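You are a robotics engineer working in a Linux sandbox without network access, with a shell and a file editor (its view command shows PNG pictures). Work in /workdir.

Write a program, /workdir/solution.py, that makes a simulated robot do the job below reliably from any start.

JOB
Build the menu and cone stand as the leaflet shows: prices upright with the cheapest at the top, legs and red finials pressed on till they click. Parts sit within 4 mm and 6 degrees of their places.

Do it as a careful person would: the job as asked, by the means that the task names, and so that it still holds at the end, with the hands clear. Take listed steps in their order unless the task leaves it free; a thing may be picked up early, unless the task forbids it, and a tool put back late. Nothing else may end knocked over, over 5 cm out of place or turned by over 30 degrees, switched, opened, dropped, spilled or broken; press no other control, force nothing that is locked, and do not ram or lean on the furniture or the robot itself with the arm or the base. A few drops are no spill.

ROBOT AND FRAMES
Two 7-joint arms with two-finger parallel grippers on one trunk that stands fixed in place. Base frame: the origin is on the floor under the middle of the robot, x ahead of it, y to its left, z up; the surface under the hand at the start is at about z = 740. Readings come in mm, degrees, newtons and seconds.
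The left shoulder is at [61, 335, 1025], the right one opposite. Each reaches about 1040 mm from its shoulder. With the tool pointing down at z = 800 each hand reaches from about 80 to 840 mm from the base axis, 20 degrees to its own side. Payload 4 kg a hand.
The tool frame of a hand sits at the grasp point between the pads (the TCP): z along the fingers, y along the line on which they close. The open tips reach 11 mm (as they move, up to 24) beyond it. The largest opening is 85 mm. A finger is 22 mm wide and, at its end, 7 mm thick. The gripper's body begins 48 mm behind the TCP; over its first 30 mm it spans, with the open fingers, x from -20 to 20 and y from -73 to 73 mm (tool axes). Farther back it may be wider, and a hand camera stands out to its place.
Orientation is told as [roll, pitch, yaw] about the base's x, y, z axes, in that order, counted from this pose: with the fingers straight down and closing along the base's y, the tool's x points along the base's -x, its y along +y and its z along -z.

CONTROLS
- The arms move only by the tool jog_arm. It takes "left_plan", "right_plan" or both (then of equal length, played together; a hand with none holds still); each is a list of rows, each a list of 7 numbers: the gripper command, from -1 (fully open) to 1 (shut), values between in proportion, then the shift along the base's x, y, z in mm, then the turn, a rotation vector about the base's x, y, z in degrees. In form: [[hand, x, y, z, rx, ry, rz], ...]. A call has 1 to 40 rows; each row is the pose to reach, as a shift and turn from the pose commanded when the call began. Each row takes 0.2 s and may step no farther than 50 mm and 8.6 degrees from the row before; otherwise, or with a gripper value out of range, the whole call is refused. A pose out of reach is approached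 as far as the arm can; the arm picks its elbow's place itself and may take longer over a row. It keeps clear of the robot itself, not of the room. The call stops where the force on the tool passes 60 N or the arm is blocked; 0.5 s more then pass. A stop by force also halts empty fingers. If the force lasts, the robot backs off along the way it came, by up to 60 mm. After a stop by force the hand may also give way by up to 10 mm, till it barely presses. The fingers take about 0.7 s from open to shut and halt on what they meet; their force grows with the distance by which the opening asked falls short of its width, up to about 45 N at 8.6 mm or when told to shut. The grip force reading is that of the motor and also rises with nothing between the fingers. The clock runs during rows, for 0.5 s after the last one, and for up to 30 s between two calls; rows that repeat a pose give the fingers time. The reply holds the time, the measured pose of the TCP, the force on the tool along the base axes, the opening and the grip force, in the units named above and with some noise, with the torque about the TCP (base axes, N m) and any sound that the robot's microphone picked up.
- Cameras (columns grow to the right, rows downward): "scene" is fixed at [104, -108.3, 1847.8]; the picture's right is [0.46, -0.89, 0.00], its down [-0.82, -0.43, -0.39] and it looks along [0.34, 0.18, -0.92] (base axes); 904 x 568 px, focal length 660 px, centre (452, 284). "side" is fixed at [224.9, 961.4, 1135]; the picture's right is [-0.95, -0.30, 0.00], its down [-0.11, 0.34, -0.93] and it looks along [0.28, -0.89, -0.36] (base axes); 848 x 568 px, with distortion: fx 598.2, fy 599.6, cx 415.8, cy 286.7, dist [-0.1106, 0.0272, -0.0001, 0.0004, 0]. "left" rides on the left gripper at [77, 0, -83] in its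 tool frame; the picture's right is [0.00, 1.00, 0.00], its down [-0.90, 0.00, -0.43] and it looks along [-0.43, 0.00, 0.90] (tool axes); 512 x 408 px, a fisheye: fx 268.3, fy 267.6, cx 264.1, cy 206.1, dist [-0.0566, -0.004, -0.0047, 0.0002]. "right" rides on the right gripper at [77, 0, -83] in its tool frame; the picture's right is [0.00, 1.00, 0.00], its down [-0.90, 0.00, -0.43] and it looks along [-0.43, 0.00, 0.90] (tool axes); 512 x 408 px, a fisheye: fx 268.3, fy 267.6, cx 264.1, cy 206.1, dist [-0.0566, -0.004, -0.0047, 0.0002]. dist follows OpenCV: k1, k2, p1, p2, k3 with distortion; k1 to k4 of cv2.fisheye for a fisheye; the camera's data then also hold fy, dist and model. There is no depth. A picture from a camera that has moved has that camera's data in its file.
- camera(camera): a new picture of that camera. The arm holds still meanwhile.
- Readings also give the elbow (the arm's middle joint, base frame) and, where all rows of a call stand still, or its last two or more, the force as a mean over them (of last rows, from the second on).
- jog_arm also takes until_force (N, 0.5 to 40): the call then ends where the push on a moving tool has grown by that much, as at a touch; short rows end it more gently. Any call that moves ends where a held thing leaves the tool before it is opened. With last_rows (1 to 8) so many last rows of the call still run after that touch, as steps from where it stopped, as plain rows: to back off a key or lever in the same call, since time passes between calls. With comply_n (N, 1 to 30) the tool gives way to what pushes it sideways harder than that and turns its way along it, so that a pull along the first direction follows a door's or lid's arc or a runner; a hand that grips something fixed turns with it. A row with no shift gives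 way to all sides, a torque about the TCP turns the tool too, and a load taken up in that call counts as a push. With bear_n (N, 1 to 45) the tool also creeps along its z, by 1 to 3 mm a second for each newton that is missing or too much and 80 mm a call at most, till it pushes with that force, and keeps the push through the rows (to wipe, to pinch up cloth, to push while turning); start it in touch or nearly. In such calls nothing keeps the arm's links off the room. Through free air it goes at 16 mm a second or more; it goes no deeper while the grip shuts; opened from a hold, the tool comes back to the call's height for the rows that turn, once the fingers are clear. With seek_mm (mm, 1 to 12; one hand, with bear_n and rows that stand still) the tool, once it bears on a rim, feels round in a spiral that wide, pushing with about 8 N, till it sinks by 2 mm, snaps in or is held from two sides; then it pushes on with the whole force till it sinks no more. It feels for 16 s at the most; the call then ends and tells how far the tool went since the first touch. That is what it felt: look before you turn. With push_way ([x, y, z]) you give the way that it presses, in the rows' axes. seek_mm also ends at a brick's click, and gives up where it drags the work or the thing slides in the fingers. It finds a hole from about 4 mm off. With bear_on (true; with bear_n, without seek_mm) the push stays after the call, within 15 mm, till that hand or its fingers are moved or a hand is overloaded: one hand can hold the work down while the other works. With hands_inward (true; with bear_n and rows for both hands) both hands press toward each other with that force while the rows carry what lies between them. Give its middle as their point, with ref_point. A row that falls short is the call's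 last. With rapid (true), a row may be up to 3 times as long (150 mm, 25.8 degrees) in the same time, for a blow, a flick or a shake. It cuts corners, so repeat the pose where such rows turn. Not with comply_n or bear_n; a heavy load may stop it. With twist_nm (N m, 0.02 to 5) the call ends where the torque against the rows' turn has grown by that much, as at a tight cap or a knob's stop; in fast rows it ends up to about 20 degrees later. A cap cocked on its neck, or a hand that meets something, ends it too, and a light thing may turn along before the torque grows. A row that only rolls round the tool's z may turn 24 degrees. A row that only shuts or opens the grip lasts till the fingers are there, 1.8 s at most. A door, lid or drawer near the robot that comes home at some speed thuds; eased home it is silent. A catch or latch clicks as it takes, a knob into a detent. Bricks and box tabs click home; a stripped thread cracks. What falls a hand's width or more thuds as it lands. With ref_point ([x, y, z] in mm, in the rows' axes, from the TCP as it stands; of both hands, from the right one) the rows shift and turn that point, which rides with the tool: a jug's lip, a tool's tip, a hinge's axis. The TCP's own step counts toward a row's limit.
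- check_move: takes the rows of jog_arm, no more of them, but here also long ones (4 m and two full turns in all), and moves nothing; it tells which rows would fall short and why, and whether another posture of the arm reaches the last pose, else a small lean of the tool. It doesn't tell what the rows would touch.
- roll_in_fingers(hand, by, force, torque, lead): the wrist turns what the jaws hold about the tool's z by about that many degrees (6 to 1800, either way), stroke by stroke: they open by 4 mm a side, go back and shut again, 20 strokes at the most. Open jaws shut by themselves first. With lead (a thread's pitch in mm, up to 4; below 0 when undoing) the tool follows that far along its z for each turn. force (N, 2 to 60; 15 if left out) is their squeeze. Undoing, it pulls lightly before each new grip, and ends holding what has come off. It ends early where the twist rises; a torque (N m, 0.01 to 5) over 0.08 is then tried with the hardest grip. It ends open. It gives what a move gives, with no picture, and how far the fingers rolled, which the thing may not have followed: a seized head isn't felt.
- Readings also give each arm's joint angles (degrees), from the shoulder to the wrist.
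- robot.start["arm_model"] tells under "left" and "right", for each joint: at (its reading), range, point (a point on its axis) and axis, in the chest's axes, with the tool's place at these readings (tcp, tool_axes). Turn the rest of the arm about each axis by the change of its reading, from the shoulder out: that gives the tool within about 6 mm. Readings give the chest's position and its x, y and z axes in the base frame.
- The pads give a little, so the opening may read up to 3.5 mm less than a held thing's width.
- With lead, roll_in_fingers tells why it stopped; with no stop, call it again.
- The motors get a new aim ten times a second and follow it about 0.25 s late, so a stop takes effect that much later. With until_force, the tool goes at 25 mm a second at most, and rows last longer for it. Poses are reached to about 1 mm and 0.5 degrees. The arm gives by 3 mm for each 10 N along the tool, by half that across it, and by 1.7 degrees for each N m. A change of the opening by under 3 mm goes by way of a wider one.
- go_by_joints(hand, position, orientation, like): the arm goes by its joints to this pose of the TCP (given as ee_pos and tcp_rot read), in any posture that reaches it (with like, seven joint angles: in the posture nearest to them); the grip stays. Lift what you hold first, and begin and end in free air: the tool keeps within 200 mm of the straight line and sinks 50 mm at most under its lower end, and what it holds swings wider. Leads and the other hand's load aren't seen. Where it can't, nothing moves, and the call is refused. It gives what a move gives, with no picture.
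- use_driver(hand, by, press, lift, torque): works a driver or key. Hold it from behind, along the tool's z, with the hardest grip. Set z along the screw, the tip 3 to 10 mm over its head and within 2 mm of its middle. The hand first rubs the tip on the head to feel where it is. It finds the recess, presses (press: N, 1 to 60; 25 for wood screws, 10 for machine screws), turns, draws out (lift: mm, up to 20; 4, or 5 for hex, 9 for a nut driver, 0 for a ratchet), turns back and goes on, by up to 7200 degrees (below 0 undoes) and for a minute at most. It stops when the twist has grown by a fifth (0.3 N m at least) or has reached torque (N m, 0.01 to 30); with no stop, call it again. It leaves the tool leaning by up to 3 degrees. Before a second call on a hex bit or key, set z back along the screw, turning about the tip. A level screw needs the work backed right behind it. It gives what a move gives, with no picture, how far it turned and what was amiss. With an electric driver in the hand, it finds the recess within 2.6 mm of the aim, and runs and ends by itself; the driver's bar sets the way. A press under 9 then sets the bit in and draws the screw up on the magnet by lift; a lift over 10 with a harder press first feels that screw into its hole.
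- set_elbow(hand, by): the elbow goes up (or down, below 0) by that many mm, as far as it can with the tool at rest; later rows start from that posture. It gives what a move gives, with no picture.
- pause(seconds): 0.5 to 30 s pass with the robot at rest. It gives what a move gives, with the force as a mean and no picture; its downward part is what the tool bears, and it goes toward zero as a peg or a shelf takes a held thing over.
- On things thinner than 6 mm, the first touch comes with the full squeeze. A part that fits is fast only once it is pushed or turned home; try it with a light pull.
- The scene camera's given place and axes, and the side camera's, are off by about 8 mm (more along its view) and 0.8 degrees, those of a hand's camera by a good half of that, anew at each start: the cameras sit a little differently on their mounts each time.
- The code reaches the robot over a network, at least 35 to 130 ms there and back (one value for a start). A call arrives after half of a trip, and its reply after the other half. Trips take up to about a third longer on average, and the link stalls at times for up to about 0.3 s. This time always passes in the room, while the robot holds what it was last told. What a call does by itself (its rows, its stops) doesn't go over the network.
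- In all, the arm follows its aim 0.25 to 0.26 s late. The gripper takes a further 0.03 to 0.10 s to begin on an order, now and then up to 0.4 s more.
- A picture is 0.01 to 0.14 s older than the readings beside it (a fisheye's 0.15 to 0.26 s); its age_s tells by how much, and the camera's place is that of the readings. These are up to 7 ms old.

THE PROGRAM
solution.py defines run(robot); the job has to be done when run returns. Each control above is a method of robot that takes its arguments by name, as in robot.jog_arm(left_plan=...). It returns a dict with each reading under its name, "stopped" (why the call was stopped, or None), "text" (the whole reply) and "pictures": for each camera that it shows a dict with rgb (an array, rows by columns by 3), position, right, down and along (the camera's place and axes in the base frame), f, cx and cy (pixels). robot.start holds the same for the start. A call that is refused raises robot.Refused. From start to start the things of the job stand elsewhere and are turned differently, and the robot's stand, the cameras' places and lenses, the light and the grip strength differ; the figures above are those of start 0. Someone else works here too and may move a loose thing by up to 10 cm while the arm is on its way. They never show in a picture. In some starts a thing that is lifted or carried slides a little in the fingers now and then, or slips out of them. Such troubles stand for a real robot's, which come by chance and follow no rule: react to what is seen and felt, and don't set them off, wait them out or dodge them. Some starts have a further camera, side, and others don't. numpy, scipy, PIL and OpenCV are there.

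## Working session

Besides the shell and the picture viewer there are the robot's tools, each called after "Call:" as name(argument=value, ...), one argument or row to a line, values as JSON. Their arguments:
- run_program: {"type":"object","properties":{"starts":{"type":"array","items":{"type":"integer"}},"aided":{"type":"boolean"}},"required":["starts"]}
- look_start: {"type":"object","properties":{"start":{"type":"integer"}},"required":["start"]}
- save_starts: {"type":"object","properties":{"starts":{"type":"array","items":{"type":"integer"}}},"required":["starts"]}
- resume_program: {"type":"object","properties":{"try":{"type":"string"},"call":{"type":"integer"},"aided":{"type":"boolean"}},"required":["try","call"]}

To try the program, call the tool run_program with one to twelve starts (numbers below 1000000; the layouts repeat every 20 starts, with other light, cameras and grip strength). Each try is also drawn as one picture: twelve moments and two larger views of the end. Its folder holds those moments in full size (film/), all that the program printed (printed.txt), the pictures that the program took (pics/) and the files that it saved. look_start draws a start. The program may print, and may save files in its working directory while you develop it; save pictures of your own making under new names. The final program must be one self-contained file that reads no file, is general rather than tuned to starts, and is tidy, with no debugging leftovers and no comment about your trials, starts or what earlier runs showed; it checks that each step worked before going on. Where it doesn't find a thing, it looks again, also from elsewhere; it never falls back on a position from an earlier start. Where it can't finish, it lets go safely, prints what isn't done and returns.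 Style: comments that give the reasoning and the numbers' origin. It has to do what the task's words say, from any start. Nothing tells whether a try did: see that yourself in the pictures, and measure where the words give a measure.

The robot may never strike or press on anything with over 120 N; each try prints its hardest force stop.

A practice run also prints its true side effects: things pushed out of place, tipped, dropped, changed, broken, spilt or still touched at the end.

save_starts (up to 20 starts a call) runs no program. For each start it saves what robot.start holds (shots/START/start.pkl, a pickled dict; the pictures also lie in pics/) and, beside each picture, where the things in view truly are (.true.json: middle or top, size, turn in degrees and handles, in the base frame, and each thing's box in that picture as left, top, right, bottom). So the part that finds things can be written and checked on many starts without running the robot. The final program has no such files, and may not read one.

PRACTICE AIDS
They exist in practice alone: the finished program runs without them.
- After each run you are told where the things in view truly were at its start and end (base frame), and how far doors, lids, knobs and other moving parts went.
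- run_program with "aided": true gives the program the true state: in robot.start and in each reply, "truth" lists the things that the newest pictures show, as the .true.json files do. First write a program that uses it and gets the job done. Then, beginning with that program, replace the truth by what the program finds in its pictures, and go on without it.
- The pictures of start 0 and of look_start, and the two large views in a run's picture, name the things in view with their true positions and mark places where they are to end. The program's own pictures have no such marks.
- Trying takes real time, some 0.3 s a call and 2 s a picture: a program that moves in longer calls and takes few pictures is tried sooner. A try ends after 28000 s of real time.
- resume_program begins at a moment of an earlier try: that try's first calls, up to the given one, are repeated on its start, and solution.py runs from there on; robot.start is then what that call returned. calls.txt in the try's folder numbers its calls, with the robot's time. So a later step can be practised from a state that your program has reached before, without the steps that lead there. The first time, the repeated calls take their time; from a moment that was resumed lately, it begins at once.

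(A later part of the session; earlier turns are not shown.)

View /workdir/dev/end154.png

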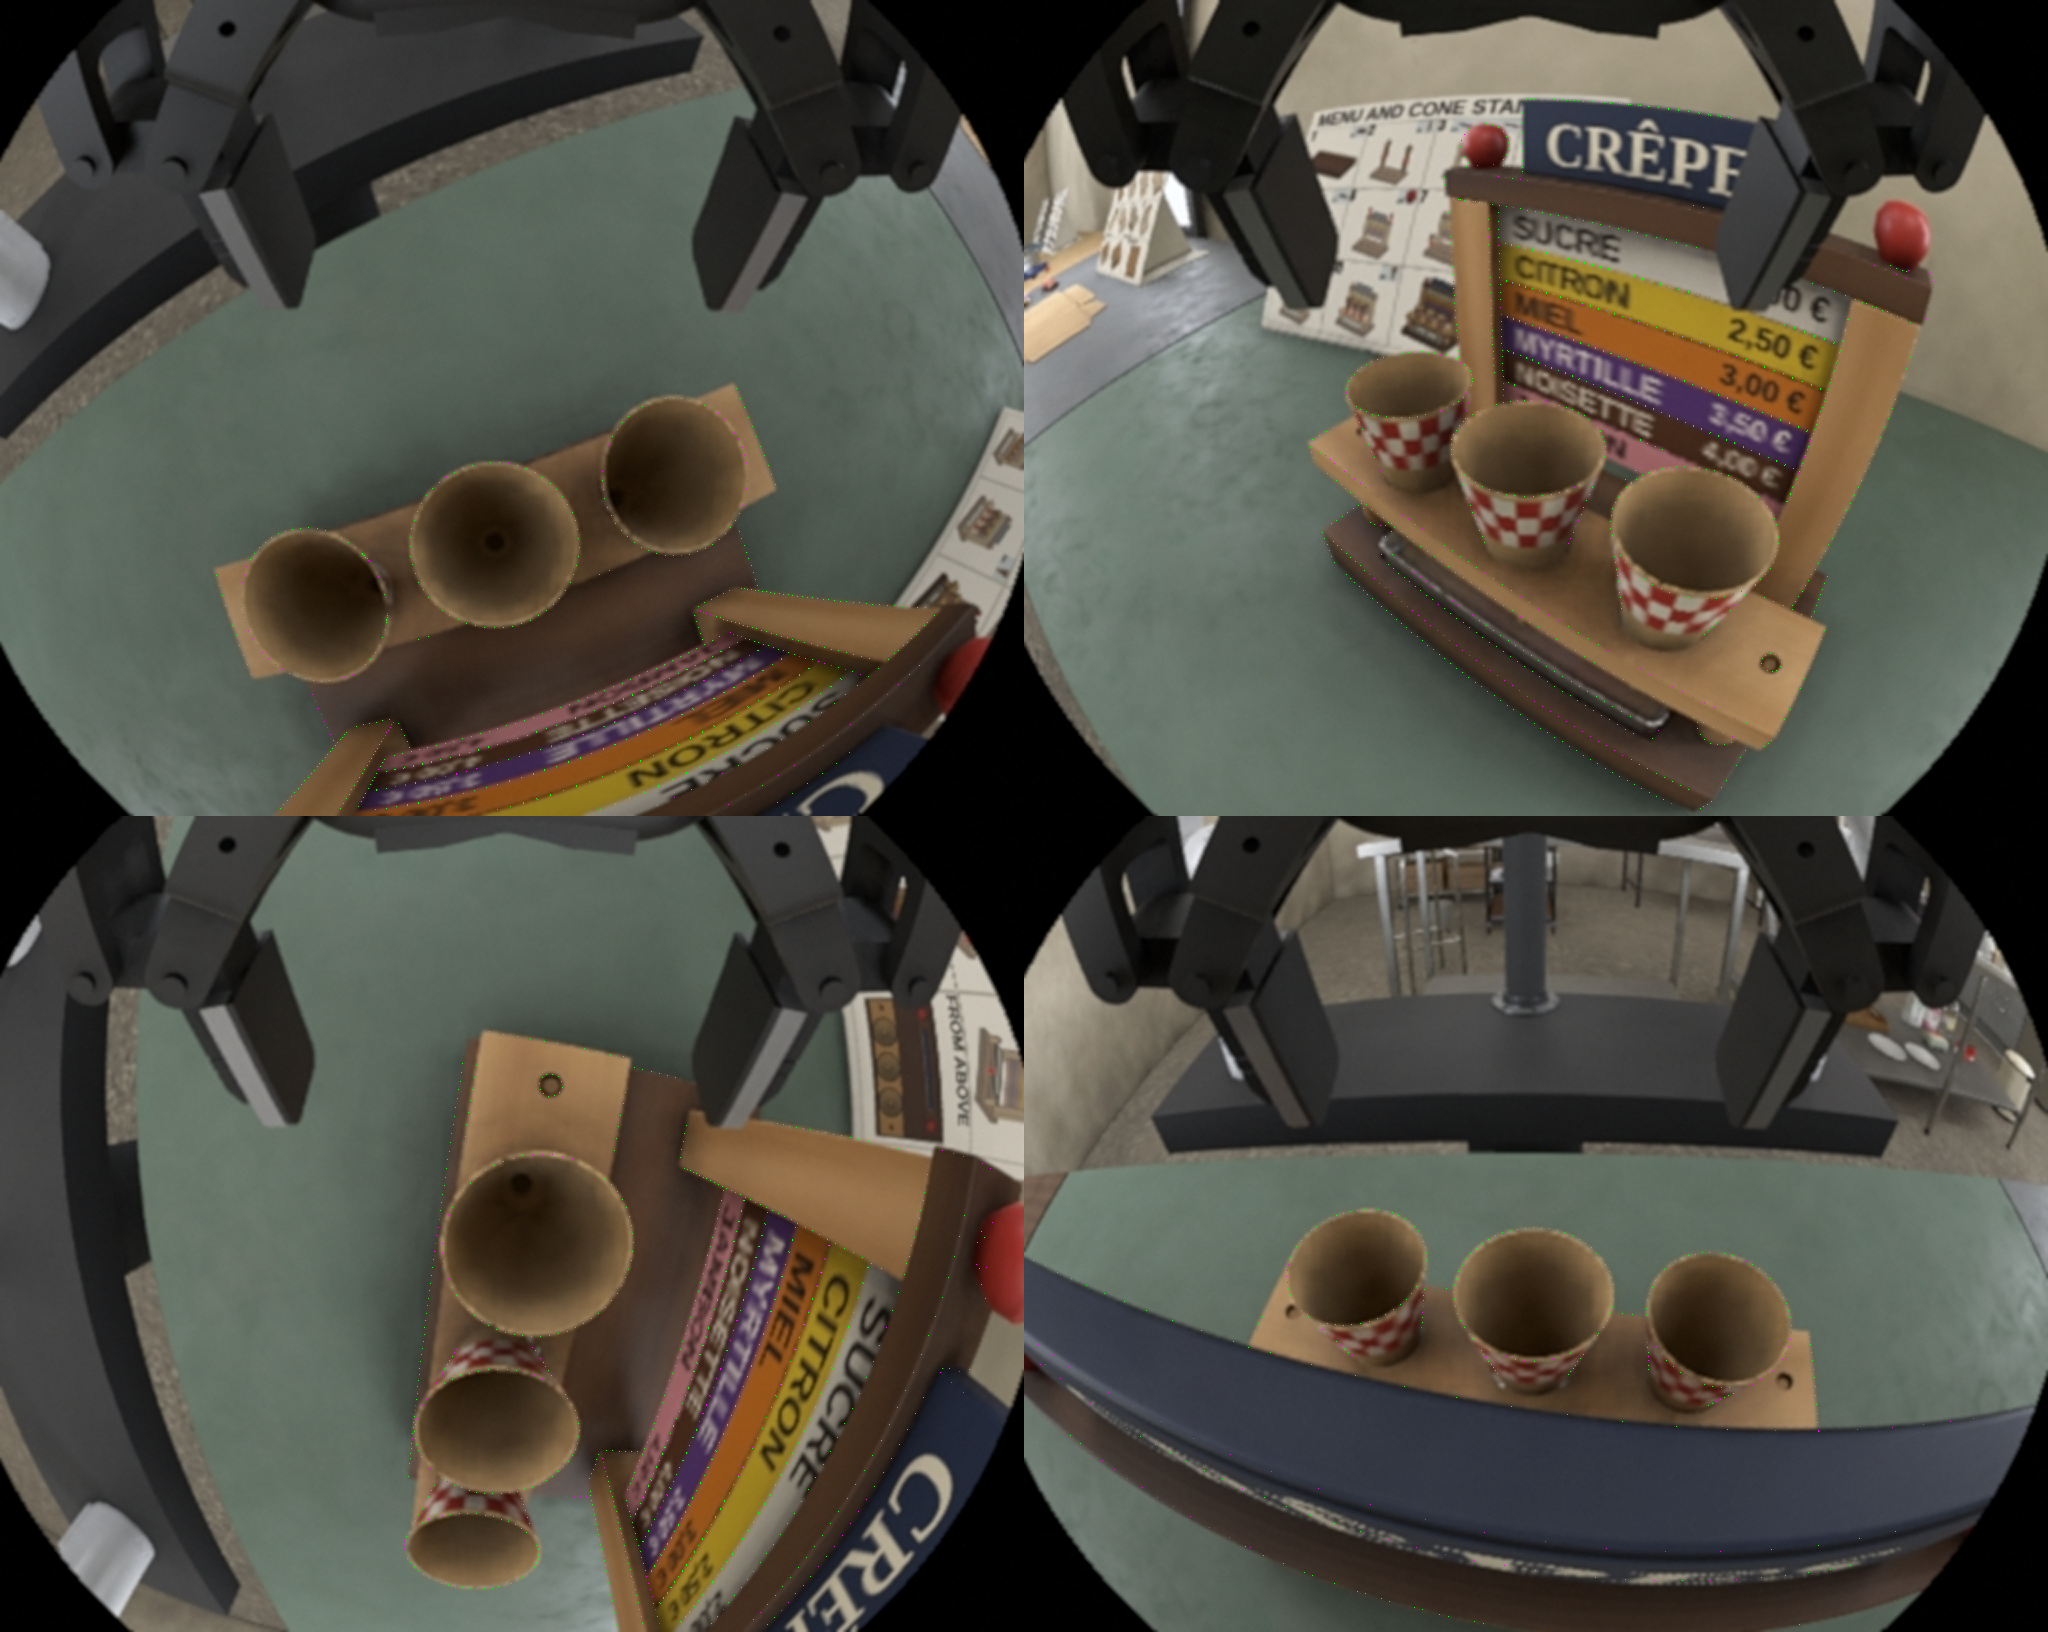

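View /workdir/dev/end163.png

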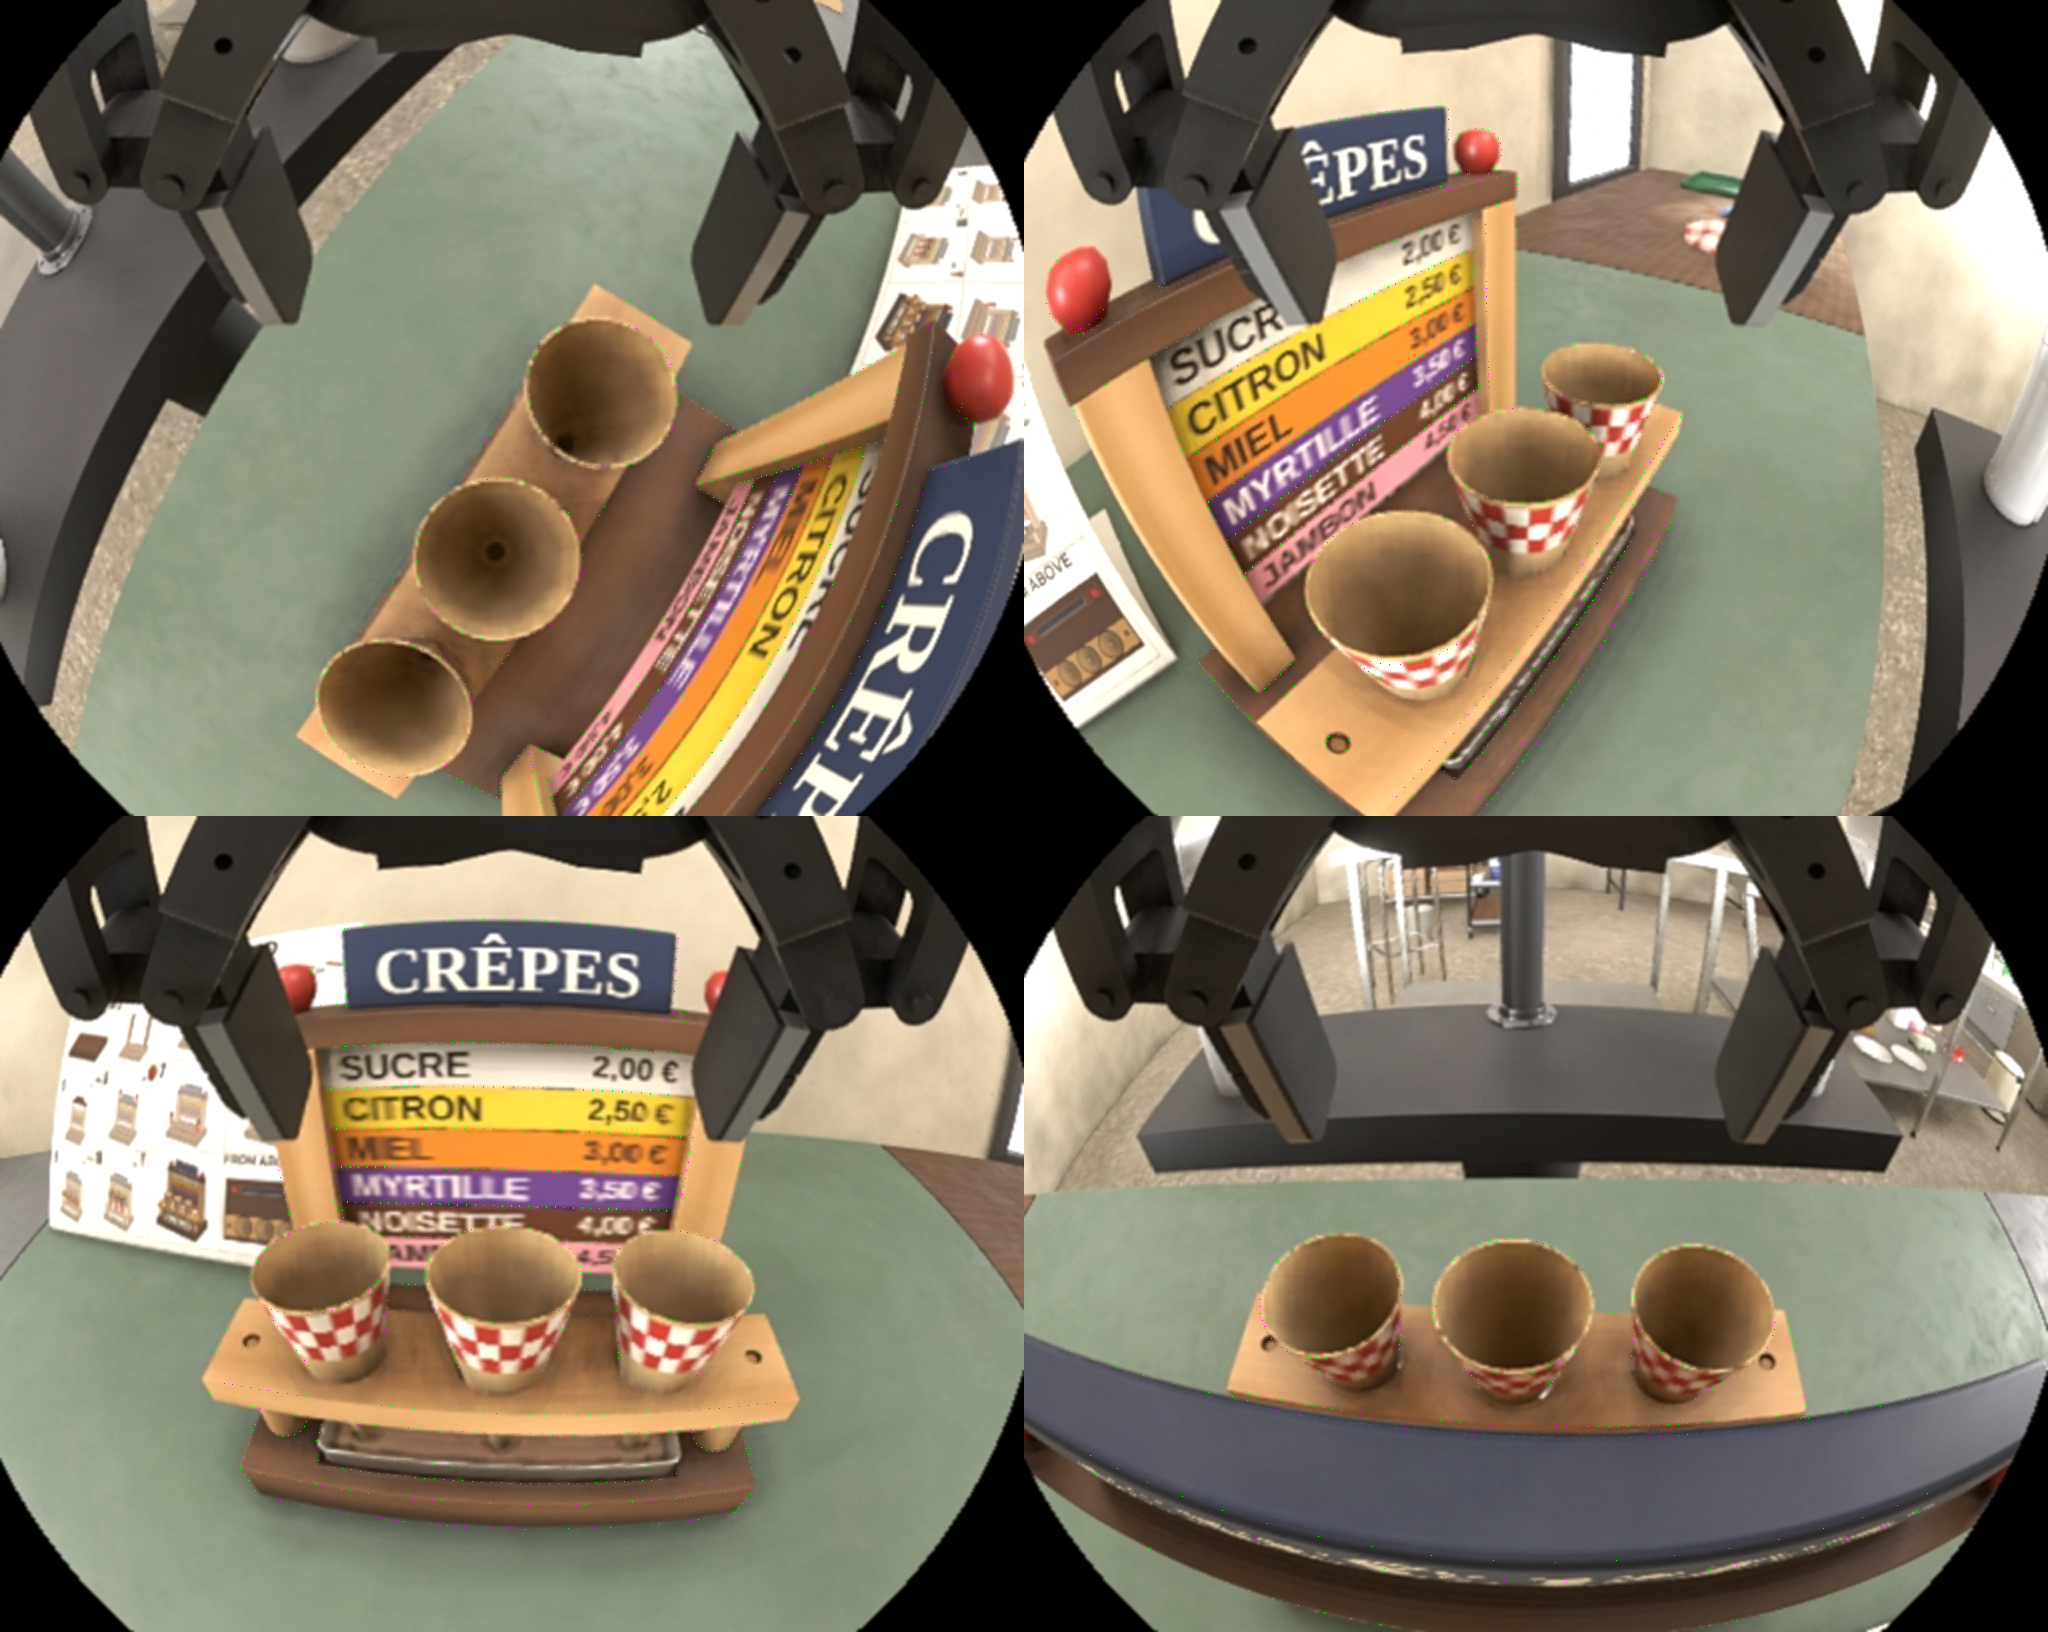

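```bash
cd /workdir && cmp solution.py runs/019_start163/solution.py && echo same && sed -n 1,30p solution.py && grep -n -i "open(\|pickle\|imwrite\|trial\|start [0-9]\|earlier run\|debug" solution.py; for s in $(seq 152 163); do echo "== $s"; cat runs/019_start$s/printed.txt; done
```

```text
same
"""Builds the menu and cone stand in the leaflet's order.

The hand cameras look over the table first. Each part is found by its colours, and placed to about
a millimetre by fitting the edges of its shape to the pictures. For each step the easiest arm and
grasp are chosen; the part is measured in the fingers, lowered into its seat by feel, and checked
there by a picture or by its click. Whatever goes amiss raises a Setback: the hands are freed,
what is missing is looked for, and the work goes on from the first step that is not done.
"""

import collections
import functools
import itertools
import math

import cv2
import numpy as np
from scipy.linalg import eigh
from scipy.sparse.csgraph import dijkstra
from scipy.spatial import KDTree
from scipy.spatial.transform import Rotation

# ======================================================================
# Poses: 4x4 matrices in mm; angles in degrees
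# ======================================================================

TABLE_Z = 740.0
TOOL_DOWN = np.diag([-1.0, 1.0, -1.0])      # the tool's axes at roll = pitch = yaw = 0
X, Y, Z = np.eye(3)                         # the axes of a part or of the tool
UP = np.array([0.0, 0.0, 1.0])

== 152
The stand is built.
== 153
Setback: the top rail is not where it was.
The stand is built.
== 154
The stand is built.
== 155
The stand is built.
== 156
Setback: the brown slat has slipped out of the fingers.
The stand is built.
== 157
Setback: the post is not where it was.
The stand is built.
== 158
The stand is built.
== 159
Setback: the purple slat is not where it was.
The stand is built.
== 160
Setback: the post has slipped out of the fingers.
The stand is built.
== 161
Setback: the purple slat is not where it was.
The stand is built.
== 162
The stand is built.
== 163
The stand is built.
```

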